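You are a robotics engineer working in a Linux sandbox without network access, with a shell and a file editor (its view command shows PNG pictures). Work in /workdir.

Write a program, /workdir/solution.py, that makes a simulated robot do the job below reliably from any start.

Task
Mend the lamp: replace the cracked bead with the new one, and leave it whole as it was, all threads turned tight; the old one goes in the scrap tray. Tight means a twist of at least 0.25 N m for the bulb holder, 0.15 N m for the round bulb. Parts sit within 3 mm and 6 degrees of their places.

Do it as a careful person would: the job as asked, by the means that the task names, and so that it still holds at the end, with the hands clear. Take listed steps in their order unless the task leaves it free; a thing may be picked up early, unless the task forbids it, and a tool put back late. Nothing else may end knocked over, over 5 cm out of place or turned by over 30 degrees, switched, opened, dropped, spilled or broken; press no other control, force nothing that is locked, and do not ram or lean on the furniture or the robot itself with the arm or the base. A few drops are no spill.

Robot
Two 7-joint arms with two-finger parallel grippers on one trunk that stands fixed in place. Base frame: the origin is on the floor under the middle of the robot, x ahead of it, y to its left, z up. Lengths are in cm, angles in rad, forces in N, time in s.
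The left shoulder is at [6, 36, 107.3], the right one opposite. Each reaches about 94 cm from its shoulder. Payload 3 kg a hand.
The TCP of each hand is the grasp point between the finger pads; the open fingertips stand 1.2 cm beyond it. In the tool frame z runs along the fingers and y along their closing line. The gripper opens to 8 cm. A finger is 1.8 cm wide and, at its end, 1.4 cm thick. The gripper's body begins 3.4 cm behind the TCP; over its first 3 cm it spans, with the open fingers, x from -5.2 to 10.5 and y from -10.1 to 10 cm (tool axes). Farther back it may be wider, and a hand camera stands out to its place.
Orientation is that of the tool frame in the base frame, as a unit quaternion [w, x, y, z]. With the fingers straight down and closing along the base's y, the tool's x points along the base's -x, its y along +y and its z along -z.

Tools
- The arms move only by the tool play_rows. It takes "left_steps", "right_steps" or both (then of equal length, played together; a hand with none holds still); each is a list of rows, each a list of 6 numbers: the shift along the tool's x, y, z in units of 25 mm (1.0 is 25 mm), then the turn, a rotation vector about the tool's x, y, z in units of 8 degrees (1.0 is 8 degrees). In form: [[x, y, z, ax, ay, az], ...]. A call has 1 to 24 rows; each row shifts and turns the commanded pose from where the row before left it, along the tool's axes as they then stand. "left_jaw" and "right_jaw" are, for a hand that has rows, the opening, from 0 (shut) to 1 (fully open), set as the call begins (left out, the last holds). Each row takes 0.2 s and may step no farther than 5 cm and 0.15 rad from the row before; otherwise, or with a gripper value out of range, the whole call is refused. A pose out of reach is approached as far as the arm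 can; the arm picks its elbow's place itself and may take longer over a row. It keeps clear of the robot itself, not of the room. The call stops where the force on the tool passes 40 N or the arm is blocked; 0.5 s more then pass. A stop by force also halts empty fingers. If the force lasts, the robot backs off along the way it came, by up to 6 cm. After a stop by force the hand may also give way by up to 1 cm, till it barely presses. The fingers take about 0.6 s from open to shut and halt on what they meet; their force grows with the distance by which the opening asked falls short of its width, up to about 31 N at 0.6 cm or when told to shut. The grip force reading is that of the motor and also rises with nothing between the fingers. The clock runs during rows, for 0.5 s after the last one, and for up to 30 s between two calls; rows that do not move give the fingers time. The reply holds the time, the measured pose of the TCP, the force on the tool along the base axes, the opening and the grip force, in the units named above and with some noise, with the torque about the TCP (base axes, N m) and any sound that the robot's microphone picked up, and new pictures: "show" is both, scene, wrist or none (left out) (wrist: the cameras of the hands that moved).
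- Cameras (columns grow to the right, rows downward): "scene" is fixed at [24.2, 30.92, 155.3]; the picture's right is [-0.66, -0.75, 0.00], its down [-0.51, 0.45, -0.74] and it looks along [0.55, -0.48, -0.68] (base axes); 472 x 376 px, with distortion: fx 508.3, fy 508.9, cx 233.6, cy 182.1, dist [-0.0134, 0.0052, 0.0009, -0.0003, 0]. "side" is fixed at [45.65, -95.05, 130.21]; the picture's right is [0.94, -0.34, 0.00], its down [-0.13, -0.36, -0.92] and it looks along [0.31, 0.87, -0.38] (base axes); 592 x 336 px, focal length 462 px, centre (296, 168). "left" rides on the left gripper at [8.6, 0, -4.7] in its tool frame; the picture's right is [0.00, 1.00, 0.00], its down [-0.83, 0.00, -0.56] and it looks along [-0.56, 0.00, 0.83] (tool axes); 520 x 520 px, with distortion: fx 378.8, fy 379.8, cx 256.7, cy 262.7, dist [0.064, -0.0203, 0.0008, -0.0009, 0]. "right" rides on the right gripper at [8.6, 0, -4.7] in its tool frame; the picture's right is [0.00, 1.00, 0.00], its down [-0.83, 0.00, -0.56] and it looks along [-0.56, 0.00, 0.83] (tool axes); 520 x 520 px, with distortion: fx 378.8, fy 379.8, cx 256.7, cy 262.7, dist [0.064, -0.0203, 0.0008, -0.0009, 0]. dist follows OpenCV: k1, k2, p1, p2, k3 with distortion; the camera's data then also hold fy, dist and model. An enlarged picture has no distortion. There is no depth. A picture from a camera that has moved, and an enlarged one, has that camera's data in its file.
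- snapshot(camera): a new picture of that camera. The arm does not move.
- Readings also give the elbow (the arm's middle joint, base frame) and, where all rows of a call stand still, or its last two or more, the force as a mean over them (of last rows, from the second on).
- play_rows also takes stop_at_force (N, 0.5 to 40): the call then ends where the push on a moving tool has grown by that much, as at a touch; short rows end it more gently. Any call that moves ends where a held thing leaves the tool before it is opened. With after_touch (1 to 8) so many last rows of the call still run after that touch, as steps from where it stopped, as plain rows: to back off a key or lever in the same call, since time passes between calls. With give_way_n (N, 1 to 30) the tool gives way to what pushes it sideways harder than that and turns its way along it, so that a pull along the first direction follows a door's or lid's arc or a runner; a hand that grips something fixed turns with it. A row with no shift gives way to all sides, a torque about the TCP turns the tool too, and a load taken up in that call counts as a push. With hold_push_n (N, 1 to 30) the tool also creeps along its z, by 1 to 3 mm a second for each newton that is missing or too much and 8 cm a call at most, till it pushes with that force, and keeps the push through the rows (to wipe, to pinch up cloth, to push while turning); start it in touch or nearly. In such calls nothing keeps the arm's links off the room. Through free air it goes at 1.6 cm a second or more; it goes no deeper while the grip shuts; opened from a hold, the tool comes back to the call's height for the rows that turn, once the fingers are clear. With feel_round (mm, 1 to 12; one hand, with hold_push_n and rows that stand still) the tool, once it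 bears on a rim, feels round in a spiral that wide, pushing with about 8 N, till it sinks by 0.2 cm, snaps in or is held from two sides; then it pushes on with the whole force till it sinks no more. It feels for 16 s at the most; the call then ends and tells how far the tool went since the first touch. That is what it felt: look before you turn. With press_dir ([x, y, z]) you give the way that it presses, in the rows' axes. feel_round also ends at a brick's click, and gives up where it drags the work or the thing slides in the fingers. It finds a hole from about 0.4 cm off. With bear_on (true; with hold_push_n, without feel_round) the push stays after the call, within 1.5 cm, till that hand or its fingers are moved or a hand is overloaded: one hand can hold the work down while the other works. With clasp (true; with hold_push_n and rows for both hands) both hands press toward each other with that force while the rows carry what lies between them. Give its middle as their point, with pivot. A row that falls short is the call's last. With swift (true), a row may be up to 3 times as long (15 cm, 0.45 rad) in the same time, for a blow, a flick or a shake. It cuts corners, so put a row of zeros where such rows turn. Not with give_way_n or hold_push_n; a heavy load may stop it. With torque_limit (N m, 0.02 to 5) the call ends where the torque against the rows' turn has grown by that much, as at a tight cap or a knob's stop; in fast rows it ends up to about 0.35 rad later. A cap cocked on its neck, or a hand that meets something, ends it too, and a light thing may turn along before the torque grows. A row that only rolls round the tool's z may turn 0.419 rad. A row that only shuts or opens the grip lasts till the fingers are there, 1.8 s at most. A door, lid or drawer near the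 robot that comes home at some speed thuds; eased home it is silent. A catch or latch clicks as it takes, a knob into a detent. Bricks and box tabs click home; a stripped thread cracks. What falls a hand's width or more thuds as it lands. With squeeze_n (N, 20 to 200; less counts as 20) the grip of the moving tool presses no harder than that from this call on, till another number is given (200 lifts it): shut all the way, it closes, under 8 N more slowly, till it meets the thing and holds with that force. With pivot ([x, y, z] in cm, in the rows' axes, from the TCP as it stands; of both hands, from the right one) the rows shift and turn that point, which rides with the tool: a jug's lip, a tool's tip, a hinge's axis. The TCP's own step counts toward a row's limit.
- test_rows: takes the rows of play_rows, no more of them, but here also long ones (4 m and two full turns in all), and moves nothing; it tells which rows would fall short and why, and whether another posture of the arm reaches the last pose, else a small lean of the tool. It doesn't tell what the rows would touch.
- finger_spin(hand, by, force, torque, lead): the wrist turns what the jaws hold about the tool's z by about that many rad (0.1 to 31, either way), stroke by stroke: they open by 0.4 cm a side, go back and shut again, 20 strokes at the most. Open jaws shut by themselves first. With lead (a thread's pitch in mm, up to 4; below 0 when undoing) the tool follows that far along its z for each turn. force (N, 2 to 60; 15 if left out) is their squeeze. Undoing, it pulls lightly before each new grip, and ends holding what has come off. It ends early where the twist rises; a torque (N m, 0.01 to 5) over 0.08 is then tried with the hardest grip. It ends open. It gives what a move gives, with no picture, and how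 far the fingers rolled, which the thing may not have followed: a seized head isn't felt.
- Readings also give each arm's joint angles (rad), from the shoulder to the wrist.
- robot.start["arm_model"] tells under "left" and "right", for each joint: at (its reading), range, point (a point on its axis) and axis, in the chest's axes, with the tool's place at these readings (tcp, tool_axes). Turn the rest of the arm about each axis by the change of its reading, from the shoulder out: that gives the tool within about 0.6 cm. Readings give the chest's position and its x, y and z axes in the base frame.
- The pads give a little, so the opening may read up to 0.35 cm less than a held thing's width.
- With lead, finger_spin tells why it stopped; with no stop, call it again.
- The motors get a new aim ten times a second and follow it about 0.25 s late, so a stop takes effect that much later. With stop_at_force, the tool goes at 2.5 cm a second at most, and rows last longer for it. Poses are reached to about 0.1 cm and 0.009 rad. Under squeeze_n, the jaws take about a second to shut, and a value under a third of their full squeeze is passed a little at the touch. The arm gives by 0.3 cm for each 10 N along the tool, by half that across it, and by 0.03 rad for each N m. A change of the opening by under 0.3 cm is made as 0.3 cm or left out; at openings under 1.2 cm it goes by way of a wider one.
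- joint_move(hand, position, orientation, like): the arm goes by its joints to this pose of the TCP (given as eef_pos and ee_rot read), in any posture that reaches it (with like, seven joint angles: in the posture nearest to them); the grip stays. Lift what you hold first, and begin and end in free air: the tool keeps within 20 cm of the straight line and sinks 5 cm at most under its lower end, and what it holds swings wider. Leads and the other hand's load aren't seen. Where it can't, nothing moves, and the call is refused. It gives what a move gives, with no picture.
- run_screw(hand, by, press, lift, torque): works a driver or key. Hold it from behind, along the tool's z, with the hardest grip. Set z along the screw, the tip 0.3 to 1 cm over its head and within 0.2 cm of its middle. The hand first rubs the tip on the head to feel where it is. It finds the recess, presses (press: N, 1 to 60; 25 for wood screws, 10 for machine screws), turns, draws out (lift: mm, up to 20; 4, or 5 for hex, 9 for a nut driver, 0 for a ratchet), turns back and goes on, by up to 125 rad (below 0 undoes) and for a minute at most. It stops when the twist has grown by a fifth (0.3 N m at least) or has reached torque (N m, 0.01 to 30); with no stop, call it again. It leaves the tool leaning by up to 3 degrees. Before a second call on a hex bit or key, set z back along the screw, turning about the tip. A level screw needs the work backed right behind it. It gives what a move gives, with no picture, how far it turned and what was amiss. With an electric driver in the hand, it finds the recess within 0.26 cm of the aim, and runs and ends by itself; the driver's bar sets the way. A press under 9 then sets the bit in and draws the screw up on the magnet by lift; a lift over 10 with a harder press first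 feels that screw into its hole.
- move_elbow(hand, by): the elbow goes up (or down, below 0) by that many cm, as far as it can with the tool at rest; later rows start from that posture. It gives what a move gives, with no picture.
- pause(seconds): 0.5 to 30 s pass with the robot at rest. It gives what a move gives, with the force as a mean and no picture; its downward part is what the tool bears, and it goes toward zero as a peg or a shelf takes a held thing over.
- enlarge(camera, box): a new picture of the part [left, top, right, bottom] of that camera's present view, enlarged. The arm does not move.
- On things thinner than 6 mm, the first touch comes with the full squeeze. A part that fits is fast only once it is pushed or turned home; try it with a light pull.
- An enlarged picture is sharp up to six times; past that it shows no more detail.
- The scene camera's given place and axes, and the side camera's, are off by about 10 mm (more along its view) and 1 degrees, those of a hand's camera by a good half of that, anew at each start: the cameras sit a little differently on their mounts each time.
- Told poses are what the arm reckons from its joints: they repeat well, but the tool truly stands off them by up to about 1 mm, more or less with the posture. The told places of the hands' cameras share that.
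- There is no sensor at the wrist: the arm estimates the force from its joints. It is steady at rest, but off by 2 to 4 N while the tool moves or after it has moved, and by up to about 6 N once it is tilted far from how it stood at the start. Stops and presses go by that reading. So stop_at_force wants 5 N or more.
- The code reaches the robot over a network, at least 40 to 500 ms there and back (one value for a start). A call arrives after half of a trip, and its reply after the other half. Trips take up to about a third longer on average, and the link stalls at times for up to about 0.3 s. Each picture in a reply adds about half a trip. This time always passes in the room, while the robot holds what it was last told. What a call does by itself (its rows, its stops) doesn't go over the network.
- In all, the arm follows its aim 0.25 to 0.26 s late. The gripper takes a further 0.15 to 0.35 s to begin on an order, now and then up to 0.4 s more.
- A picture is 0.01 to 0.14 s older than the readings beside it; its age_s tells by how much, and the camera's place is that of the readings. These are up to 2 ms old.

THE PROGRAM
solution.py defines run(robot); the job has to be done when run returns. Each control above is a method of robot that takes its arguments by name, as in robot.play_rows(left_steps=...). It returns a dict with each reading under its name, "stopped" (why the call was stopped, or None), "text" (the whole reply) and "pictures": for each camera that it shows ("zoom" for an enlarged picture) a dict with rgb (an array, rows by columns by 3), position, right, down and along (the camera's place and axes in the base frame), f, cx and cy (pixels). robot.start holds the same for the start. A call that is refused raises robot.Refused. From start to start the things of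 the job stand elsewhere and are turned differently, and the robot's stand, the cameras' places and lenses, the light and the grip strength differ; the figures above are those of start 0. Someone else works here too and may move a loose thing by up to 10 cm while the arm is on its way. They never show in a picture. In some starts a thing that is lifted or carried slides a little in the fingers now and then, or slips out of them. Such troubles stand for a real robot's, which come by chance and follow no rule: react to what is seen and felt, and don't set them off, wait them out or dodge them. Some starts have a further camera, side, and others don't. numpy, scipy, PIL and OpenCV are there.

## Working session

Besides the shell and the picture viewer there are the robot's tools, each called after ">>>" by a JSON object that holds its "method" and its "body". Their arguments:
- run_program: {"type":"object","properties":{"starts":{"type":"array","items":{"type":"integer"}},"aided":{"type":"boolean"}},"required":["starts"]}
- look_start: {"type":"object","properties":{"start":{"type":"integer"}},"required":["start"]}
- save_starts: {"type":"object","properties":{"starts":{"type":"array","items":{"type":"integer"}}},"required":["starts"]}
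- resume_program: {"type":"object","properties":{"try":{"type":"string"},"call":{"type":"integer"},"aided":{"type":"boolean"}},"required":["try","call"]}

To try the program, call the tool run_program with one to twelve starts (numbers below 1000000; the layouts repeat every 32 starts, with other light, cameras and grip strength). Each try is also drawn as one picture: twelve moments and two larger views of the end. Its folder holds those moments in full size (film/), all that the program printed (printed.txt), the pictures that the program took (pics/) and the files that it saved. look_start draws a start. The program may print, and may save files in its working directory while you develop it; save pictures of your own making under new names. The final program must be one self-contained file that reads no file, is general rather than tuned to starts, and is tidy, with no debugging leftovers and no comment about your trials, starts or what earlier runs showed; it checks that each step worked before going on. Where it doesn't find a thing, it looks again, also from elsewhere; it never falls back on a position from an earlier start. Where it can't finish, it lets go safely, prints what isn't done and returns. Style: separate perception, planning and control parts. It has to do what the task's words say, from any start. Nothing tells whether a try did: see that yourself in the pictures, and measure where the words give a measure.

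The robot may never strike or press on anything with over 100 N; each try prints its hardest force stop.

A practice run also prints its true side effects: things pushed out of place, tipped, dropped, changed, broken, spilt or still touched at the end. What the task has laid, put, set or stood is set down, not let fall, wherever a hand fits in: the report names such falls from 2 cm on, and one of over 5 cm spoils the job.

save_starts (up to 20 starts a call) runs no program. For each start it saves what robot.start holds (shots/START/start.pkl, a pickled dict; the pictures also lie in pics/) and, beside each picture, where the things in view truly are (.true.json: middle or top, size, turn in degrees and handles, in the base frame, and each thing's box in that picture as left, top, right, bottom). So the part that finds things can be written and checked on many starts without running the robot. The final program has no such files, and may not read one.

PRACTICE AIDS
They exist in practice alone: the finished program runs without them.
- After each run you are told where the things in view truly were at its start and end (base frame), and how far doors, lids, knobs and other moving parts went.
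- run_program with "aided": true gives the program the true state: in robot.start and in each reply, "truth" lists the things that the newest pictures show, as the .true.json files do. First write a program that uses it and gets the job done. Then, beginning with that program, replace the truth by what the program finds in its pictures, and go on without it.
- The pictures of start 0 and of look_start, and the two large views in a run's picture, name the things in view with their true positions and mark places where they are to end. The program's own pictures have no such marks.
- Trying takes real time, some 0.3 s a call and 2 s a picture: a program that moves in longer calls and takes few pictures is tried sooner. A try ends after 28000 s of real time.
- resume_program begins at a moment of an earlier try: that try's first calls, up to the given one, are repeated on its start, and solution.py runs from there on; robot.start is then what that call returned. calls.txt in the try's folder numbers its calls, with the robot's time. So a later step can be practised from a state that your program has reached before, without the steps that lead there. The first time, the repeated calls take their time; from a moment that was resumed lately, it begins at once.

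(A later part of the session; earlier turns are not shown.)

```bash
cd /workdir; grep -h "IN HAND" runs/020_start{1,3,5,8,9,11}/log.txt | head -0; for s in 1 3 5 8 9 11; do echo "=== $s"; grep -n "IN HAND\|MOVED" runs/020_start$s/log.txt | cut -c1-120; grep -v "^END" runs/020_start$s/log.txt | tail -12 | cut -c1-230; done
```

```text
=== 1
2:   MOVED drying tea towel [ 63.9  54.8 118.6] -> [72.  54.1 95.2] None
4:   MOVED drying tea towel [72.  54.1 95.2] -> [ 63.9  54.8 118.6] None
5:   MOVED drying tea towel [ 63.9  54.8 118.6] -> [72.  54.1 95.2] None
7:   MOVED drying tea towel [72.  54.1 95.2] -> [ 63.9  54.8 118.6] None
8:   MOVED drying tea towel [ 63.9  54.8 118.6] -> [72.  54.1 95.2] None
9:   MOVED drying tea towel [72.  54.1 95.2] -> [ 63.9  54.8 118.6] None
10:   MOVED drying tea towel [ 63.9  54.8 118.6] -> [72.  54.1 95.2] None
12:   MOVED drying tea towel [72.  54.1 95.2] -> [ 63.9  54.8 118.6] None
13:   MOVED drying tea towel [ 63.9  54.8 118.6] -> [72.  54.1 95.2] None
14:   MOVED drying tea towel [72.  54.1 95.2] -> [ 63.9  54.8 118.6] None
15:   MOVED drying tea towel [ 63.9  54.8 118.6] -> [72.  54.1 95.2] None
17:   MOVED drying tea towel [72.  54.1 95.2] -> [ 63.9  54.8 118.6] None
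18:   MOVED drying tea towel [ 63.9  54.8 118.6] -> [72.  54.1 95.2] None
19:   MOVED drying tea towel [72.  54.1 95.2] -> [ 63.9  54.8 118.6] None
20:   MOVED drying tea towel [ 63.9  54.8 118.6] -> [72.  54.1 95.2] None
22:   MOVED drying tea towel [72.  54.1 95.2] -> [ 63.9  54.8 118.6] None
23:   MOVED drying tea towel [ 63.9  54.8 118.6] -> [72.  54.1 95.2] None
24:   MOVED drying tea towel [72.  54.1 95.2] -> [ 63.9  54.8 118.6] None
25:   MOVED drying tea towel [ 63.9  54.8 118.6] -> [72.  54.1 95.2] None
27:   MOVED drying tea towel [72.  54.1 95.2] -> [ 63.9  54.8 118.6] None
28:   MOVED drying tea towel [ 63.9  54.8 118.6] -> [72.  54.1 95.2] None
29:   MOVED drying tea towel [72.  54.1 95.2] -> [ 63.9  54.8 118.6] None
30:   MOVED drying tea towel [ 63.9  54.8 118.6] -> [72.  54.1 95.2] None
32:   MOVED drying tea towel [72.  54.1 95.2] -> [ 63.9  54.8 118.6] None
33:   MOVED drying tea towel [ 63.9  54.8 118.6] -> [72.  54.1 95.2] None
34:   MOVED drying tea towel [72.  54.1 95.2] -> [ 63.9  54.8 118.6] None
35:   MOVED drying tea towel [ 63.9  54.8 118.6] -> [72.  54.1 95.2] None
37:   MOVED drying tea towel [72.  54.1 95.2] -> [ 63.9  54.8 118.6] None
38:   MOVED drying tea towel [ 63.9  54.8 118.6] -> [72.  54.1 95.2] None
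39:   MOVED drying tea towel [72.  54.1 95.2] -> [ 63.9  54.8 118.6] None
40:   MOVED drying tea towel [ 63.9  54.8 118.6] -> [72.  54.1 95.2] None
42:   MOVED drying tea towel [72.  54.1 95.2] -> [ 63.9  54.8 118.6] None
43:   MOVED drying tea towel [ 63.9  54.8 118.6] -> [72.  54.1 95.2] None
44:   MOVED drying tea towel [72.  54.1 95.2] -> [ 63.9  54.8 118.6] None
45:   MOVED drying tea towel [ 63.9  54.8 118.6] -> [72.  54.1 95.2] None
47:   MOVED drying tea towel [72.  54.1 95.2] -> [ 63.9  54.8 118.6] None
48:   MOVED drying tea towel [ 63.9  54.8 118.6] -> [72.  54.1 95.2] None
50:   MOVED drying tea towel [72.  54.1 95.2] -> [ 63.9  54.8 118.6] None
51:   MOVED drying tea towel [ 63.9  54.8 118.6] -> [72.  54.1 95.2] None
59:   MOVED drying tea towel [72.  54.1 95.2] -> [ 63.9  54.8 118.6] None
60:   MOVED drying tea towel [ 63.9  54.8 118.6] -> [72.  54.1 95.2] None
62:   MOVED drying tea towel [72.  54.1 95.2] -> [ 63.9  54.8 118.6] None
63:   MOVED drying tea towel [ 63.9  54.8 118.6] -> [72.  54.1 95.2] None
64:   MOVED drying tea towel [72.  54.1 95.2] -> [ 63.9  54.8 118.6] None
65:   MOVED drying tea towel [ 63.9  54.8 118.6] -> [72.  54.1 95.2] None
67:   MOVED drying tea towel [72.  54.1 95.2] -> [ 63.9  54.8 118.6] None
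68:   MOVED drying tea towel [ 63.9  54.8 118.6] -> [72.  54.1 95.2] None
70:   MOVED drying tea towel [72.  54.1 95.2] -> [ 63.9  54.8 118.6] None
71:   MOVED drying tea towel [ 63.9  54.8 118.6] -> [72.  54.1 95.2] None
75:   MOVED drying tea towel [72.  54.1 95.2] -> [ 63.9  54.8 118.6] None
76:   MOVED drying tea towel [ 63.9  54.8 118.6] -> [72.  54.1 95.2] None
78:   MOVED drying tea towel [72.  54.1 95.2] -> [ 63.9  54.8 118.6] None
79:   MOVED drying tea towel [ 63.9  54.8 118.6] -> [72.  54.1 95.2] None
81:   MOVED drying tea towel [72.  54.1 95.2] -> [ 63.9  54.8 118.6] None
82:   MOVED drying tea towel [ 63.9  54.8 118.6] -> [72.  54.1 95.2] None
84:   MOVED drying tea towel [72.  54.1 95.2] -> [ 63.9  54.8 118.6] None
85:   MOVED drying tea towel [ 63.9  54.8 118.6] -> [72.  54.1 95.2] None
88:   MOVED drying tea towel [72.  54.1 95.2] -> [ 63.9  54.8 118.6] None
89:   MOVED drying tea towel [ 63.9  54.8 118.6] -> [72.  54.1 95.2] None
92:   MOVED drying tea towel [72.  54.1 95.2] -> [ 63.9  54.8 118.6] None
93:   MOVED drying tea towel [ 63.9  54.8 118.6] -> [72.  54.1 95.2] None
95:   MOVED drying tea towel [72.  54.1 95.2] -> [ 63.9  54.8 118.6] None
96:   MOVED drying tea towel [ 63.9  54.8 118.6] -> [72.  54.1 95.2] None
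99:   MOVED drying tea towel [72.  54.1 95.2] -> [ 63.9  54.8 118.6] None
100:   MOVED drying tea towel [ 63.9  54.8 118.6] -> [72.  54.1 95.2] None
102:   MOVED drying tea towel [72.  54.1 95.2] -> [ 63.9  54.8 118.6] None
103:   MOVED drying tea towel [ 63.9  54.8 118.6] -> [72.  54.1 95.2] None
105:   MOVED drying tea towel [72.  54.1 95.2] -> [ 63.9  54.8 118.6] None
106:   MOVED drying tea towel [ 63.9  54.8 118.6] -> [72.  54.1 95.2] None
110:   MOVED drying tea towel [72.  54.1 95.2] -> [ 63.9  54.8 118.6] None
111:   MOVED drying tea towel [ 63.9  54.8 118.6] -> [72.  54.1 95.2] None
113:   MOVED drying tea towel [72.  54.1 95.2] -> [ 63.9  54.8 118.6] None
114:   MOVED drying tea towel [ 63.9  54.8 118.6] -> [72.  54.1 95.2] None
116:   MOVED drying tea towel [72.  54.1 95.2] -> [ 63.9  54.8 118.6] None
117:   MOVED drying tea towel [ 63.9  54.8 118.6] -> [72.  54.1 95.2] None
119:   MOVED drying tea towel [72.  54.1 95.2] -> [ 63.9  54.8 118.6] None
120:   MOVED drying tea towel [ 63.9  54.8 118.6] -> [72.  54.1 95.2] None
123:   MOVED drying tea towel [72.  54.1 95.2] -> [ 63.9  54.8 118.6] None
124:   MOVED drying tea towel [ 63.9  54.8 118.6] -> [72.  54.1 95.2] None
127:   MOVED drying tea towel [72.  54.1 95.2] -> [ 63.9  54.8 118.6] None
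128:   MOVED drying tea towel [ 63.9  54.8 118.6] -> [72.  54.1 95.2] None
130:   MOVED drying tea towel [72.  54.1 95.2] -> [ 63.9  54.8 118.6] None
131:   MOVED drying tea towel [ 63.9  54.8 118.6] -> [72.  54.1 95.2] None
134:   MOVED drying tea towel [72.  54.1 95.2] -> [ 63.9  54.8 118.6] None
135:   MOVED drying tea towel [ 63.9  54.8 118.6] -> [72.  54.1 95.2] None
137:   MOVED drying tea towel [72.  54.1 95.2] -> [ 63.9  54.8 118.6] None
138:   MOVED drying tea towel [ 63.9  54.8 118.6] -> [72.  54.1 95.2] None
140:   MOVED drying tea towel [72.  54.1 95.2] -> [ 63.9  54.8 118.6] None
141:   MOVED drying tea towel [ 63.9  54.8 118.6] -> [72.  54.1 95.2] None
145:   MOVED drying tea towel [72.  54.1 95.2] -> [ 63.9  54.8 118.6] None
146:   MOVED drying tea towel [ 63.9  54.8 118.6] -> [72.  54.1 95.2] None
148:   MOVED drying tea towel [72.  54.1 95.2] -> [ 63.9  54.8 118.6] None
149:   MOVED drying tea towel [ 63.9  54.8 118.6] -> [72.  54.1 95.2] None
151:   MOVED drying tea towel [72.  54.1 95.2] -> [ 63.9  54.8 118.6] None
152:   MOVED drying tea towel [ 63.9  54.8 118.6] -> [72.  54.1 95.2] None
155:   MOVED drying tea towel [72.  54.1 95.2] -> [ 63.9  54.8 118.6] None
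156:   MOVED drying tea towel [ 63.9  54.8 118.6] -> [72.  54.1 95.2] None
159:   MOVED drying tea towel [72.  54.1 95.2] -> [ 63.9  54.8 118.6] None
160:   MOVED drying tea towel [ 63.9  54.8 118.6] -> [72.  54.1 95.2] None
162:   MOVED drying tea towel [72.  54.1 95.2] -> [ 63.9  54.8 118.6] None
163:   MOVED drying tea towel [ 63.9  54.8 118.6] -> [72.  54.1 95.2] None
166:   MOVED drying tea towel [72.  54.1 95.2] -> [ 63.9  54.8 118.6] None
167:   MOVED drying tea towel [ 63.9  54.8 118.6] -> [72.  54.1 95.2] None
169:   MOVED drying tea towel [72.  54.1 95.2] -> [ 63.9  54.8 118.6] None
170:   MOVED drying tea towel [ 63.9  54.8 118.6] -> [72.  54.1 95.2] None
174:   MOVED drying tea towel [72.  54.1 95.2] -> [ 63.9  54.8 118.6] None
175:   MOVED drying tea towel [ 63.9  54.8 118.6] -> [72.  54.1 95.2] None
177:   MOVED drying tea towel [72.  54.1 95.2] -> [ 63.9  54.8 118.6] None
178:   MOVED drying tea towel [ 63.9  54.8 118.6] -> [72.  54.1 95.2] None
180:   MOVED drying tea towel [72.  54.1 95.2] -> [ 63.9  54.8 118.6] None
181:   MOVED drying tea towel [ 63.9  54.8 118.6] -> [72.  54.1 95.2] None
184:   MOVED drying tea towel [72.  54.1 95.2] -> [ 63.9  54.8 118.6] None
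185:   MOVED drying tea towel [ 63.9  54.8 118.6] -> [72.  54.1 95.2] None
188:   MOVED drying tea towel [72.  54.1 95.2] -> [ 63.9  54.8 118.6] None
189:   MOVED drying tea towel [ 63.9  54.8 118.6] -> [72.  54.1 95.2] None
191:   MOVED drying tea towel [72.  54.1 95.2] -> [ 63.9  54.8 118.6] None
192:   MOVED drying tea towel [ 63.9  54.8 118.6] -> [72.  54.1 95.2] None
195:   MOVED drying tea towel [72.  54.1 95.2] -> [ 63.9  54.8 118.6] None
196:   MOVED drying tea towel [ 63.9  54.8 118.6] -> [72.  54.1 95.2] None
198:   MOVED drying tea towel [72.  54.1 95.2] -> [ 63.9  54.8 118.6] None
199:   MOVED drying tea towel [ 63.9  54.8 118.6] -> [72.  54.1 95.2] None
201:   MOVED drying tea towel [72.  54.1 95.2] -> [ 63.9  54.8 118.6] None
202:   MOVED drying tea towel [ 63.9  54.8 118.6] -> [72.  54.1 95.2] None
206:   MOVED drying tea towel [72.  54.1 95.2] -> [ 63.9  54.8 118.6] None
207:   MOVED drying tea towel [ 63.9  54.8 118.6] -> [72.  54.1 95.2] None
209:   MOVED drying tea towel [72.  54.1 95.2] -> [ 63.9  54.8 118.6] None
210:   MOVED drying tea towel [ 63.9  54.8 118.6] -> [72.  54.1 95.2] None
212:   MOVED drying tea towel [72.  54.1 95.2] -> [ 63.9  54.8 118.6] None
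213:   MOVED drying tea towel [ 63.9  54.8 118.6] -> [72.  54.1 95.2] None
216:   MOVED drying tea towel [72.  54.1 95.2] -> [ 63.9  54.8 118.6] None
217:   MOVED drying tea towel [ 63.9  54.8 118.6] -> [72.  54.1 95.2] None
220:   MOVED drying tea towel [72.  54.1 95.2] -> [ 63.9  54.8 118.6] None
221:   MOVED drying tea towel [ 63.9  54.8 118.6] -> [72.  54.1 95.2] None
223:   MOVED drying tea towel [72.  54.1 95.2] -> [ 63.9  54.8 118.6] None
224:   MOVED drying tea towel [ 63.9  54.8 118.6] -> [72.  54.1 95.2] None
227:   MOVED drying tea towel [72.  54.1 95.2] -> [ 63.9  54.8 118.6] None
228:   MOVED drying tea towel [ 63.9  54.8 118.6] -> [72.  54.1 95.2] None
230:   MOVED drying tea towel [72.  54.1 95.2] -> [ 63.9  54.8 118.6] None
231:   MOVED drying tea towel [ 63.9  54.8 118.6] -> [72.  54.1 95.2] None
233:   MOVED drying tea towel [72.  54.1 95.2] -> [ 63.9  54.8 118.6] None
234:   MOVED drying tea towel [ 63.9  54.8 118.6] -> [72.  54.1 95.2] None
238:   MOVED drying tea towel [72.  54.1 95.2] -> [ 63.9  54.8 118.6] None
239:   MOVED drying tea towel [ 63.9  54.8 118.6] -> [72.  54.1 95.2] None
241:   MOVED drying tea towel [72.  54.1 95.2] -> [ 63.9  54.8 118.6] None
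242:   MOVED drying tea towel [ 63.9  54.8 118.6] -> [72.  54.1 95.2] None
244:   MOVED drying tea towel [72.  54.1 95.2] -> [ 63.9  54.8 118.6] None
245:   MOVED drying tea towel [ 63.9  54.8 118.6] -> [72.  54.1 95.2] None
248:   MOVED drying tea towel [72.  54.1 95.2] -> [ 63.9  54.8 118.6] None
249:   MOVED drying tea towel [ 63.9  54.8 118.6] -> [72.  54.1 95.2] None
252:   MOVED drying tea towel [72.  54.1 95.2] -> [ 63.9  54.8 118.6] None
253:   MOVED drying tea towel [ 63.9  54.8 118.6] -> [72.  54.1 95.2] None
255:   MOVED drying tea towel [72.  54.1 95.2] -> [ 63.9  54.8 118.6] None
256:   MOVED drying tea towel [ 63.9  54.8 118.6] -> [72.  54.1 95.2] None
259:   MOVED drying tea towel [72.  54.1 95.2] -> [ 63.9  54.8 118.6] None
260:   MOVED drying tea towel [ 63.9  54.8 118.6] -> [72.  54.1 95.2] None
262:   MOVED drying tea towel [72.  54.1 95.2] -> [ 63.9  54.8 118.6] None
263:   MOVED drying tea towel [ 63.9  54.8 118.6] -> [72.  54.1 95.2] None
267:   MOVED drying tea towel [72.  54.1 95.2] -> [ 63.9  54.8 118.6] None
268:   MOVED drying tea towel [ 63.9  54.8 118.6] -> [72.  54.1 95.2] None
270:   MOVED drying tea towel [72.  54.1 95.2] -> [ 63.9  54.8 118.6] None
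271:   MOVED drying tea towel [ 63.9  54.8 118.6] -> [72.  54.1 95.2] None
273:   MOVED drying tea towel [72.  54.1 95.2] -> [ 63.9  54.8 118.6] None
274:   MOVED drying tea towel [ 63.9  54.8 118.6] -> [72.  54.1 95.2] None
277:   MOVED drying tea towel [72.  54.1 95.2] -> [ 63.9  54.8 118.6] None
278:   MOVED drying tea towel [ 63.9  54.8 118.6] -> [72.  54.1 95.2] None
281:   MOVED drying tea towel [72.  54.1 95.2] -> [ 63.9  54.8 118.6] None
282:   MOVED drying tea towel [ 63.9  54.8 118.6] -> [72.  54.1 95.2] None
284:   MOVED drying tea towel [72.  54.1 95.2] -> [ 63.9  54.8 118.6] None
285:   MOVED drying tea towel [ 63.9  54.8 118.6] -> [72.  54.1 95.2] None
288:   MOVED drying tea towel [72.  54.1 95.2] -> [ 63.9  54.8 118.6] None
289:   MOVED drying tea towel [ 63.9  54.8 118.6] -> [72.  54.1 95.2] None
291:   MOVED drying tea towel [72.  54.1 95.2] -> [ 63.9  54.8 118.6] None
292:   MOVED drying tea towel [ 63.9  54.8 118.6] -> [72.  54.1 95.2] None
295:   MOVED drying tea towel [72.  54.1 95.2] -> [ 63.9  54.8 118.6] None
296:   MOVED drying tea towel [ 63.9  54.8 118.6] -> [72.  54.1 95.2] None
299:   MOVED drying tea towel [72.  54.1 95.2] -> [ 63.9  54.8 118.6] None
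300:   MOVED drying tea towel [ 63.9  54.8 118.6] -> [72.  54.1 95.2] None
302:   MOVED drying tea towel [72.  54.1 95.2] -> [ 63.9  54.8 118.6] None
303:   MOVED drying tea towel [ 63.9  54.8 118.6] -> [72.  54.1 95.2] None
305:   MOVED drying tea towel [72.  54.1 95.2] -> [ 63.9  54.8 118.6] None
306:   MOVED drying tea towel [ 63.9  54.8 118.6] -> [72.  54.1 95.2] None
308:   MOVED drying tea towel [72.  54.1 95.2] -> [ 63.9  54.8 118.6] None
309:   MOVED drying tea towel [ 63.9  54.8 118.6] -> [72.  54.1 95.2] None
312:   MOVED drying tea towel [72.  54.1 95.2] -> [ 63.9  54.8 118.6] None
313:   MOVED drying tea towel [ 63.9  54.8 118.6] -> [72.  54.1 95.2] None
316:   MOVED drying tea towel [72.  54.1 95.2] -> [ 63.9  54.8 118.6] None
317:   MOVED drying tea towel [ 63.9  54.8 118.6] -> [72.  54.1 95.2] None
319:   MOVED drying tea towel [72.  54.1 95.2] -> [ 63.9  54.8 118.6] None
320:   MOVED drying tea towel [ 63.9  54.8 118.6] -> [72.  54.1 95.2] None
322:   MOVED drying tea towel [72.  54.1 95.2] -> [ 63.9  54.8 118.6] None
323:   MOVED drying tea towel [ 63.9  54.8 118.6] -> [72.  54.1 95.2] None
326:   MOVED drying tea towel [72.  54.1 95.2] -> [ 63.9  54.8 118.6] None
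327:   MOVED drying tea towel [ 63.9  54.8 118.6] -> [72.  54.1 95.2] None
329:   MOVED drying tea towel [72.  54.1 95.2] -> [ 63.9  54.8 118.6] None
330:   MOVED drying tea towel [ 63.9  54.8 118.6] -> [72.  54.1 95.2] None
332:   MOVED drying tea towel [72.  54.1 95.2] -> [ 63.9  54.8 118.6] None
333:   MOVED drying tea towel [ 63.9  54.8 118.6] -> [72.  54.1 95.2] None
336:   MOVED drying tea towel [72.  54.1 95.2] -> [ 63.9  54.8 118.6] None
337:   MOVED drying tea towel [ 63.9  54.8 118.6] -> [72.  54.1 95.2] None
339:   MOVED drying tea towel [72.  54.1 95.2] -> [ 63.9  54.8 118.6] None
340:   MOVED drying tea towel [ 63.9  54.8 118.6] -> [72.  54.1 95.2] None
< truncated lines 204-519 >
....5 r n18 stop_at_force=5 [ 71.99 -12.9   90.52] F [ 0.9  1.5 -1.5] M 0.11 w 4.47 q4 1.57 q7 0.21 stopped in row 8 (right hand): the force on the tool changed by as much as was asked; the commanded pose now l
      [188] 327.5 r n3 hold_push_n=6 feel_round=5 [ 72.12 -12.9   89.14] F [1.1 0.8 2.2] M 0.02 w 4.47 q4 1.55 q7 0.21 the right tool went since the first touch: [0.16, 0.01, -1.37] stopped in row 3 (right hand): it sank and bears
> lower right [ 72.12 -12.9   83.69  -0.     0.01   0.34]
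      [189] 328.7 r n12 stop_at_force=8 [ 72.13 -12.88  89.14] F [ 1.   1.4 -1.6] M -0.02 w 4.47 q4 1.56 q7 0.21 stopped in row 3 (right hand): the force on the tool changed by as much as was asked; the commanded pose now l
      [190] 330.0 r n24 stop_at_force=5 [ 72.13 -12.88  89.14] F [ 1.   1.2 -1.1] M -0.03 w 4.47 q4 1.56 q7 0.21 stopped in row 3 (right hand): the force on the tool changed by as much as was asked; the commanded pose now l
      [191] 331.5 r n24 stop_at_force=5 [ 72.13 -12.88  89.13] F [ 1.7  1.8 -1.3] M -0.01 w 4.47 q4 1.56 q7 0.21 stopped in row 4 (right hand): the force on the tool changed by as much as was asked; the commanded pose now l
      [192] 332.9 r n24 stop_at_force=5 [ 72.13 -12.88  89.13] F [ 1.6  1.8 -1.1] M -0.01 w 4.47 q4 1.56 q7 0.20 stopped in row 3 (right hand): the force on the tool changed by as much as was asked; the commanded pose now l
< lower 5.44 cpu 0.0
! put_on_rod Trouble the new bead did not go down to its seat
=== 9
2:   MOVED drying tea towel [72.  34.1 95.2] -> [ 63.9  34.8 118.6] None
3:   MOVED drying tea towel [ 63.9  34.8 118.6] -> [72.  34.1 95.2] None
5:   MOVED drying tea towel [72.  34.1 95.2] -> [ 63.9  34.8 118.6] None
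6:   MOVED drying tea towel [ 63.9  34.8 118.6] -> [72.  34.1 95.2] None
8:   MOVED drying tea towel [72.  34.1 95.2] -> [ 63.9  34.8 118.6] None
9:   MOVED drying tea towel [ 63.9  34.8 118.6] -> [72.  34.1 95.2] None
10:   MOVED drying tea towel [72.  34.1 95.2] -> [ 63.9  34.8 118.6] None
11:   MOVED drying tea towel [ 63.9  34.8 118.6] -> [72.  34.1 95.2] None
13:   MOVED drying tea towel [72.  34.1 95.2] -> [ 63.9  34.8 118.6] None
14:   MOVED drying tea towel [ 63.9  34.8 118.6] -> [72.  34.1 95.2] None
15:   MOVED drying tea towel [72.  34.1 95.2] -> [ 63.9  34.8 118.6] None
146:   IN HAND lamp top [-0.09 -0.05  6.61] expected [ 0.02 -0.01  6.57] tilt 2
149:   MOVED silver valve [ 80.2 -54.7  79.1] -> [ 80.2 -61.3  79.1] 0
151:   MOVED silver valve [ 80.2 -61.3  79.1] -> [ 80.2 -54.7  79.1] 0
152:   MOVED silver valve [ 80.2 -54.7  79.1] -> [ 80.2 -61.3  79.1] 0
154:   MOVED silver valve [ 80.2 -61.3  79.1] -> [ 80.2 -54.7  79.1] 0
155:   MOVED silver valve [ 80.2 -54.7  79.1] -> [ 80.2 -61.3  79.1] 0
156:   IN HAND lamp top [-0.13  0.06  6.68] expected [ 0.02 -0.01  6.57] tilt 3
158:   MOVED silver valve [ 80.2 -61.3  79.1] -> [ 80.2 -54.7  79.1] 0
159:   MOVED silver valve [ 80.2 -54.7  79.1] -> [ 80.2 -61.3  79.1] 0
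161:   MOVED silver valve [ 80.2 -61.3  79.1] -> [ 80.2 -54.7  79.1] 0
162:   MOVED silver valve [ 80.2 -54.7  79.1] -> [ 80.2 -61.3  79.1] 0
166:   MOVED silver valve [ 80.2 -61.3  79.1] -> [ 80.2 -54.7  79.1] 0
167:   MOVED silver valve [ 80.2 -54.7  79.1] -> [ 80.2 -61.3  79.1] 0
169:   MOVED silver valve [ 80.2 -61.3  79.1] -> [ 80.2 -54.7  79.1] 0
170:   MOVED silver valve [ 80.2 -54.7  79.1] -> [ 80.2 -61.3  79.1] 0
172:   MOVED silver valve [ 80.2 -61.3  79.1] -> [ 80.2 -54.7  79.1] 0
173:   MOVED silver valve [ 80.2 -54.7  79.1] -> [ 80.2 -61.3  79.1] 0
181:   MOVED silver valve [ 80.2 -61.3  79.1] -> [ 80.2 -54.7  79.1] 0
189:   IN HAND collar [0.15 0.06 1.36] expected [ 0.03 -0.01  1.41] tilt 0
192:   MOVED silver valve [ 80.2 -54.7  79.1] -> [ 80.2 -61.3  79.1] 0
193:   MOVED silver valve [ 80.2 -61.3  79.1] -> [ 80.2 -54.7  79.1] 0
195:   MOVED silver valve [ 80.2 -54.7  79.1] -> [ 80.2 -61.3  79.1] 0
196:   MOVED silver valve [ 80.2 -61.3  79.1] -> [ 80.2 -54.7  79.1] 0
197:   IN HAND collar [0.03 0.11 1.51] expected [ 0.03 -0.01  1.41] tilt 0
199:   MOVED silver valve [ 80.2 -54.7  79.1] -> [ 80.2 -61.3  79.1] 0
200:   MOVED silver valve [ 80.2 -61.3  79.1] -> [ 80.2 -54.7  79.1] 0
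202:   MOVED silver valve [ 80.2 -54.7  79.1] -> [ 80.2 -61.3  79.1] 0
203:   MOVED silver valve [ 80.2 -61.3  79.1] -> [ 80.2 -54.7  79.1] 0
207:   MOVED silver valve [ 80.2 -54.7  79.1] -> [ 80.2 -61.3  79.1] 0
208:   MOVED silver valve [ 80.2 -61.3  79.1] -> [ 80.2 -54.7  79.1] 0
210:   MOVED silver valve [ 80.2 -54.7  79.1] -> [ 80.2 -61.3  79.1] 0
211:   MOVED silver valve [ 80.2 -61.3  79.1] -> [ 80.2 -54.7  79.1] 0
213:   MOVED silver valve [ 80.2 -54.7  79.1] -> [ 80.2 -61.3  79.1] 0
214:   MOVED silver valve [ 80.2 -61.3  79.1] -> [ 80.2 -54.7  79.1] 0
229:   IN HAND ring [0.09 0.06 1.44] expected [0.04 0.05 1.46] tilt 0
232:   MOVED silver valve [ 80.2 -54.7  79.1] -> [ 80.2 -61.3  79.1] 0
233:   MOVED silver valve [ 80.2 -61.3  79.1] -> [ 87.4 -58.   79.1] 0
235:   MOVED silver valve [ 87.4 -58.   79.1] -> [ 80.2 -54.7  79.1] 0
236:   MOVED silver valve [ 80.2 -54.7  79.1] -> [ 80.2 -61.3  79.1] 0
237:   MOVED silver valve [ 80.2 -61.3  79.1] -> [ 87.4 -58.   79.1] 0
238:   IN HAND ring [-0.01 -0.07  1.43] expected [0.04 0.05 1.46] tilt 0
240:   MOVED silver valve [ 87.4 -58.   79.1] -> [ 80.2 -54.7  79.1] 0
241:   MOVED silver valve [ 80.2 -54.7  79.1] -> [ 80.2 -61.3  79.1] 0
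242:   MOVED silver valve [ 80.2 -61.3  79.1] -> [ 87.4 -58.   79.1] 0
244:   MOVED silver valve [ 87.4 -58.   79.1] -> [ 80.2 -54.7  79.1] 0
245:   MOVED silver valve [ 80.2 -54.7  79.1] -> [ 80.2 -61.3  79.1] 0
246:   MOVED silver valve [ 80.2 -61.3  79.1] -> [ 87.4 -58.   79.1] 0
250:   MOVED silver valve [ 87.4 -58.   79.1] -> [ 80.2 -54.7  79.1] 0
251:   MOVED silver valve [ 80.2 -54.7  79.1] -> [ 80.2 -61.3  79.1] 0
252:   MOVED silver valve [ 80.2 -61.3  79.1] -> [ 87.4 -58.   79.1] 0
254:   MOVED silver valve [ 87.4 -58.   79.1] -> [ 80.2 -54.7  79.1] 0
255:   MOVED silver valve [ 80.2 -54.7  79.1] -> [ 80.2 -61.3  79.1] 0
256:   MOVED silver valve [ 80.2 -61.3  79.1] -> [ 87.4 -58.   79.1] 0
258:   MOVED silver valve [ 87.4 -58.   79.1] -> [ 80.2 -54.7  79.1] 0
259:   MOVED silver valve [ 80.2 -54.7  79.1] -> [ 80.2 -61.3  79.1] 0
260:   MOVED silver valve [ 80.2 -61.3  79.1] -> [ 87.4 -58.   79.1] 0
268:   MOVED silver valve [ 87.4 -58.   79.1] -> [ 80.2 -54.7  79.1] 0
278:   MOVED silver valve [ 80.2 -54.7  79.1] -> [ 80.2 -61.3  79.1] 0
> travel right [ 67.8 -30.1  83.9   0.    0.    0.1]
   MOVED silver valve [ 87.4 -58.   79.1] -> [ 80.2 -54.7  79.1] 0
      [135] 217.2 r n20 right_jaw=0.77 [ 67.64 -30.07  88.95] F [-1.4  0.4  2.4] M 0.17 w 6.21 q4 1.94 q7 0.25
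      [137] 218.0 r n1  [ 67.64 -30.1   88.92] F [-1.2  0.5  2.1] M 0.17 w 6.21 q4 1.94 q7 0.25
      [138] 221.0 r n12 stop_at_force=8 [ 67.71 -30.11  83.89] F [-1.2 -0.8  2.6] M 0.2 w 6.21 q4 1.93 q7 0.29
      [139] 221.8 r n1  [ 67.7  -30.11  83.89] F [-1.1 -0.7  2.4] M 0.22 w 6.21 q4 1.93 q7 0.29
      [140] 222.7 r n2  [ 67.8  -30.1   83.88] F [-1.2 -1.1  1.7] M 0.23 w 6.21 q4 1.93 q7 0.29
> shut_on right cracked bead
      [141] 224.4 r n1 right_jaw=0.00 [ 67.8  -30.12  83.87] F [-0.9 -1.1  1.8] M 0.24 w 4.37 q4 1.93 q7 0.29
      [142] 226.9 r n19 stop_at_force=8 [ 67.74 -30.1   88.02] F [-2.8 -0.3 -0.2] M -0.1 w 2.83 q4 1.94 q7 0.25 stopped in row 11 (right hand): the held thing left the tool; the commanded pose is now the measured one
! take Slipped the cracked bead slipped out of the fingers
   MOVED silver valve [ 80.2 -54.7  79.1] -> [ 80.2 -61.3  79.1] 0
=== 11
2:   MOVED silver valve [ 80.2 -51.3  79.1] -> [ 80.2 -44.7  79.1] 0
3:   MOVED drying tea towel [ 63.9  44.8 118.6] -> [72.  44.1 95.2] None
4:   MOVED silver valve [ 80.2 -44.7  79.1] -> [ 80.2 -51.3  79.1] 0
6:   MOVED drying tea towel [72.  44.1 95.2] -> [ 63.9  44.8 118.6] None
7:   MOVED drying tea towel [ 63.9  44.8 118.6] -> [72.  44.1 95.2] None
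9:   MOVED drying tea towel [72.  44.1 95.2] -> [ 63.9  44.8 118.6] None
10:   MOVED drying tea towel [ 63.9  44.8 118.6] -> [72.  44.1 95.2] None
11:   MOVED drying tea towel [72.  44.1 95.2] -> [ 63.9  44.8 118.6] None
12:   MOVED drying tea towel [ 63.9  44.8 118.6] -> [72.  44.1 95.2] None
14:   MOVED drying tea towel [72.  44.1 95.2] -> [ 63.9  44.8 118.6] None
15:   MOVED drying tea towel [ 63.9  44.8 118.6] -> [72.  44.1 95.2] None
16:   MOVED drying tea towel [72.  44.1 95.2] -> [ 63.9  44.8 118.6] None
17:   MOVED drying tea towel [ 63.9  44.8 118.6] -> [72.  44.1 95.2] None
19:   MOVED drying tea towel [72.  44.1 95.2] -> [ 63.9  44.8 118.6] None
20:   MOVED drying tea towel [ 63.9  44.8 118.6] -> [72.  44.1 95.2] None
21:   MOVED drying tea towel [72.  44.1 95.2] -> [ 63.9  44.8 118.6] None
22:   MOVED silver valve [ 80.2 -51.3  79.1] -> [ 80.2 -44.7  79.1] 0
26:   MOVED drying tea towel [ 63.9  44.8 118.6] -> [72.  44.1 95.2] None
28:   MOVED drying tea towel [72.  44.1 95.2] -> [ 63.9  44.8 118.6] None
29:   MOVED drying tea towel [ 63.9  44.8 118.6] -> [72.  44.1 95.2] None
30:   MOVED drying tea towel [72.  44.1 95.2] -> [ 63.9  44.8 118.6] None
31:   MOVED drying tea towel [ 63.9  44.8 118.6] -> [72.  44.1 95.2] None
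33:   MOVED drying tea towel [72.  44.1 95.2] -> [ 63.9  44.8 118.6] None
34:   MOVED drying tea towel [ 63.9  44.8 118.6] -> [72.  44.1 95.2] None
35:   MOVED drying tea towel [72.  44.1 95.2] -> [ 63.9  44.8 118.6] None
36:   MOVED drying tea towel [ 63.9  44.8 118.6] -> [72.  44.1 95.2] None
38:   MOVED drying tea towel [72.  44.1 95.2] -> [ 63.9  44.8 118.6] None
39:   MOVED drying tea towel [ 63.9  44.8 118.6] -> [72.  44.1 95.2] None
41:   MOVED drying tea towel [72.  44.1 95.2] -> [ 63.9  44.8 118.6] None
42:   MOVED drying tea towel [ 63.9  44.8 118.6] -> [72.  44.1 95.2] None
50:   MOVED drying tea towel [72.  44.1 95.2] -> [ 63.9  44.8 118.6] None
165:   IN HAND lamp top [-0.06 -0.06  6.69] expected [-0.04  0.03  6.54] tilt 2
169:   MOVED silver valve [ 80.2 -44.7  79.1] -> [ 80.2 -51.3  79.1] 0
171:   MOVED silver valve [ 80.2 -51.3  79.1] -> [ 80.2 -44.7  79.1] 0
172:   MOVED silver valve [ 80.2 -44.7  79.1] -> [ 80.2 -51.3  79.1] 0
173:   IN HAND lamp top [-0.01 -0.07  6.7 ] expected [-0.04  0.03  6.54] tilt 1
175:   MOVED silver valve [ 80.2 -51.3  79.1] -> [ 80.2 -44.7  79.1] 0
176:   MOVED silver valve [ 80.2 -44.7  79.1] -> [ 80.2 -51.3  79.1] 0
178:   MOVED silver valve [ 80.2 -51.3  79.1] -> [ 80.2 -44.7  79.1] 0
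179:   MOVED silver valve [ 80.2 -44.7  79.1] -> [ 80.2 -51.3  79.1] 0
183:   MOVED silver valve [ 80.2 -51.3  79.1] -> [ 80.2 -44.7  79.1] 0
184:   MOVED silver valve [ 80.2 -44.7  79.1] -> [ 80.2 -51.3  79.1] 0
186:   MOVED silver valve [ 80.2 -51.3  79.1] -> [ 80.2 -44.7  79.1] 0
187:   MOVED silver valve [ 80.2 -44.7  79.1] -> [ 80.2 -51.3  79.1] 0
189:   MOVED silver valve [ 80.2 -51.3  79.1] -> [ 80.2 -44.7  79.1] 0
190:   MOVED silver valve [ 80.2 -44.7  79.1] -> [ 80.2 -51.3  79.1] 0
198:   MOVED silver valve [ 80.2 -51.3  79.1] -> [ 80.2 -44.7  79.1] 0
207:   IN HAND collar [-0.08 -0.    1.39] expected [-0.   -0.    1.38] tilt 0
210:   MOVED silver valve [ 80.2 -44.7  79.1] -> [ 80.2 -51.3  79.1] 0
211:   MOVED silver valve [ 80.2 -51.3  79.1] -> [ 80.2 -44.7  79.1] 0
212:   MOVED silver valve [ 80.2 -44.7  79.1] -> [ 87.4 -48.   79.1] 0
214:   MOVED silver valve [ 87.4 -48.   79.1] -> [ 80.2 -51.3  79.1] 0
215:   MOVED silver valve [ 80.2 -51.3  79.1] -> [ 80.2 -44.7  79.1] 0
216:   MOVED silver valve [ 80.2 -44.7  79.1] -> [ 87.4 -48.   79.1] 0
217:   IN HAND collar [-0.05  0.05  1.39] expected [-0.   -0.    1.38] tilt 0
219:   MOVED silver valve [ 87.4 -48.   79.1] -> [ 80.2 -51.3  79.1] 0
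220:   MOVED silver valve [ 80.2 -51.3  79.1] -> [ 80.2 -44.7  79.1] 0
221:   MOVED silver valve [ 80.2 -44.7  79.1] -> [ 87.4 -48.   79.1] 0
223:   MOVED silver valve [ 87.4 -48.   79.1] -> [ 80.2 -51.3  79.1] 0
224:   MOVED silver valve [ 80.2 -51.3  79.1] -> [ 80.2 -44.7  79.1] 0
225:   MOVED silver valve [ 80.2 -44.7  79.1] -> [ 87.4 -48.   79.1] 0
229:   MOVED silver valve [ 87.4 -48.   79.1] -> [ 80.2 -51.3  79.1] 0
230:   MOVED silver valve [ 80.2 -51.3  79.1] -> [ 80.2 -44.7  79.1] 0
231:   MOVED silver valve [ 80.2 -44.7  79.1] -> [ 87.4 -48.   79.1] 0
233:   MOVED silver valve [ 87.4 -48.   79.1] -> [ 80.2 -51.3  79.1] 0
234:   MOVED silver valve [ 80.2 -51.3  79.1] -> [ 80.2 -44.7  79.1] 0
235:   MOVED silver valve [ 80.2 -44.7  79.1] -> [ 87.4 -48.   79.1] 0
237:   MOVED silver valve [ 87.4 -48.   79.1] -> [ 80.2 -51.3  79.1] 0
238:   MOVED silver valve [ 80.2 -51.3  79.1] -> [ 80.2 -44.7  79.1] 0
239:   MOVED silver valve [ 80.2 -44.7  79.1] -> [ 87.4 -48.   79.1] 0
247:   MOVED silver valve [ 87.4 -48.   79.1] -> [ 80.2 -44.7  79.1] 0
257:   IN HAND ring [0.03 0.07 1.48] expected [0.08 0.07 1.44] tilt 0
260:   MOVED silver valve [ 80.2 -44.7  79.1] -> [ 80.2 -51.3  79.1] 0
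262:   MOVED silver valve [ 80.2 -51.3  79.1] -> [ 80.2 -44.7  79.1] 0
263:   MOVED silver valve [ 80.2 -44.7  79.1] -> [ 80.2 -51.3  79.1] 0
264:   IN HAND ring [-0.03 -0.01  1.69] expected [0.08 0.07 1.44] tilt 1
266:   MOVED silver valve [ 80.2 -51.3  79.1] -> [ 80.2 -44.7  79.1] 0
267:   MOVED silver valve [ 80.2 -44.7  79.1] -> [ 80.2 -51.3  79.1] 0
269:   MOVED silver valve [ 80.2 -51.3  79.1] -> [ 80.2 -44.7  79.1] 0
270:   MOVED silver valve [ 80.2 -44.7  79.1] -> [ 80.2 -51.3  79.1] 0
274:   MOVED silver valve [ 80.2 -51.3  79.1] -> [ 80.2 -44.7  79.1] 0
275:   MOVED silver valve [ 80.2 -44.7  79.1] -> [ 80.2 -51.3  79.1] 0
277:   MOVED silver valve [ 80.2 -51.3  79.1] -> [ 80.2 -44.7  79.1] 0
278:   MOVED silver valve [ 80.2 -44.7  79.1] -> [ 80.2 -51.3  79.1] 0
280:   MOVED silver valve [ 80.2 -51.3  79.1] -> [ 80.2 -44.7  79.1] 0
281:   MOVED silver valve [ 80.2 -44.7  79.1] -> [ 80.2 -51.3  79.1] 0
289:   MOVED silver valve [ 80.2 -51.3  79.1] -> [ 80.2 -44.7  79.1] 0
< plan_grip ([ 63.5  -15.3   83.9    0.     0.     0.35], 2.50) cpu 0.0
> travel right [ 63.5  -15.3   83.9    0.     0.     0.35]
   MOVED silver valve [ 80.2 -51.3  79.1] -> [ 80.2 -44.7  79.1] 0
      [137] 229.1 r n17 right_jaw=0.77 [ 63.57 -15.25  88.81] F [-0.5 -0.3  1.3] M 0.25 w 6.17 q4 1.96 q7 0.29
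      [139] 230.2 r n1  [ 63.58 -15.27  88.84] F [-0.2 -0.4  1. ] M 0.26 w 6.17 q4 1.96 q7 0.29
      [140] 233.2 r n12 stop_at_force=8 [ 63.63 -15.27  83.84] F [-1.   0.4 -0.3] M -0.01 w 6.17 q4 1.95 q7 0.35
      [141] 234.1 r n1  [ 63.61 -15.27  83.85] F [-1.   0.3 -0.4] M 0.0 w 6.17 q4 1.95 q7 0.35
      [142] 235.1 r n2  [ 63.52 -15.28  83.84] F [0.1 0.6 0.6] M -0.03 w 6.17 q4 1.96 q7 0.35
> shut_on right cracked bead
      [143] 236.9 r n1 right_jaw=0.00 [ 63.44 -15.3   83.86] F [ 0.2 -0.2  0.2] M 0.08 w 4.45 q4 1.96 q7 0.35
      [144] 238.9 r n19 stop_at_force=8 [ 63.44 -15.3   85.81] F [-0.7 -1.4 -1.5] M 0.06 w 0.98 q4 1.97 q7 0.33 stopped in row 5 (right hand): the held thing left the tool; the commanded pose is now the measured one
! take Slipped the cracked bead slipped out of the fingers
```

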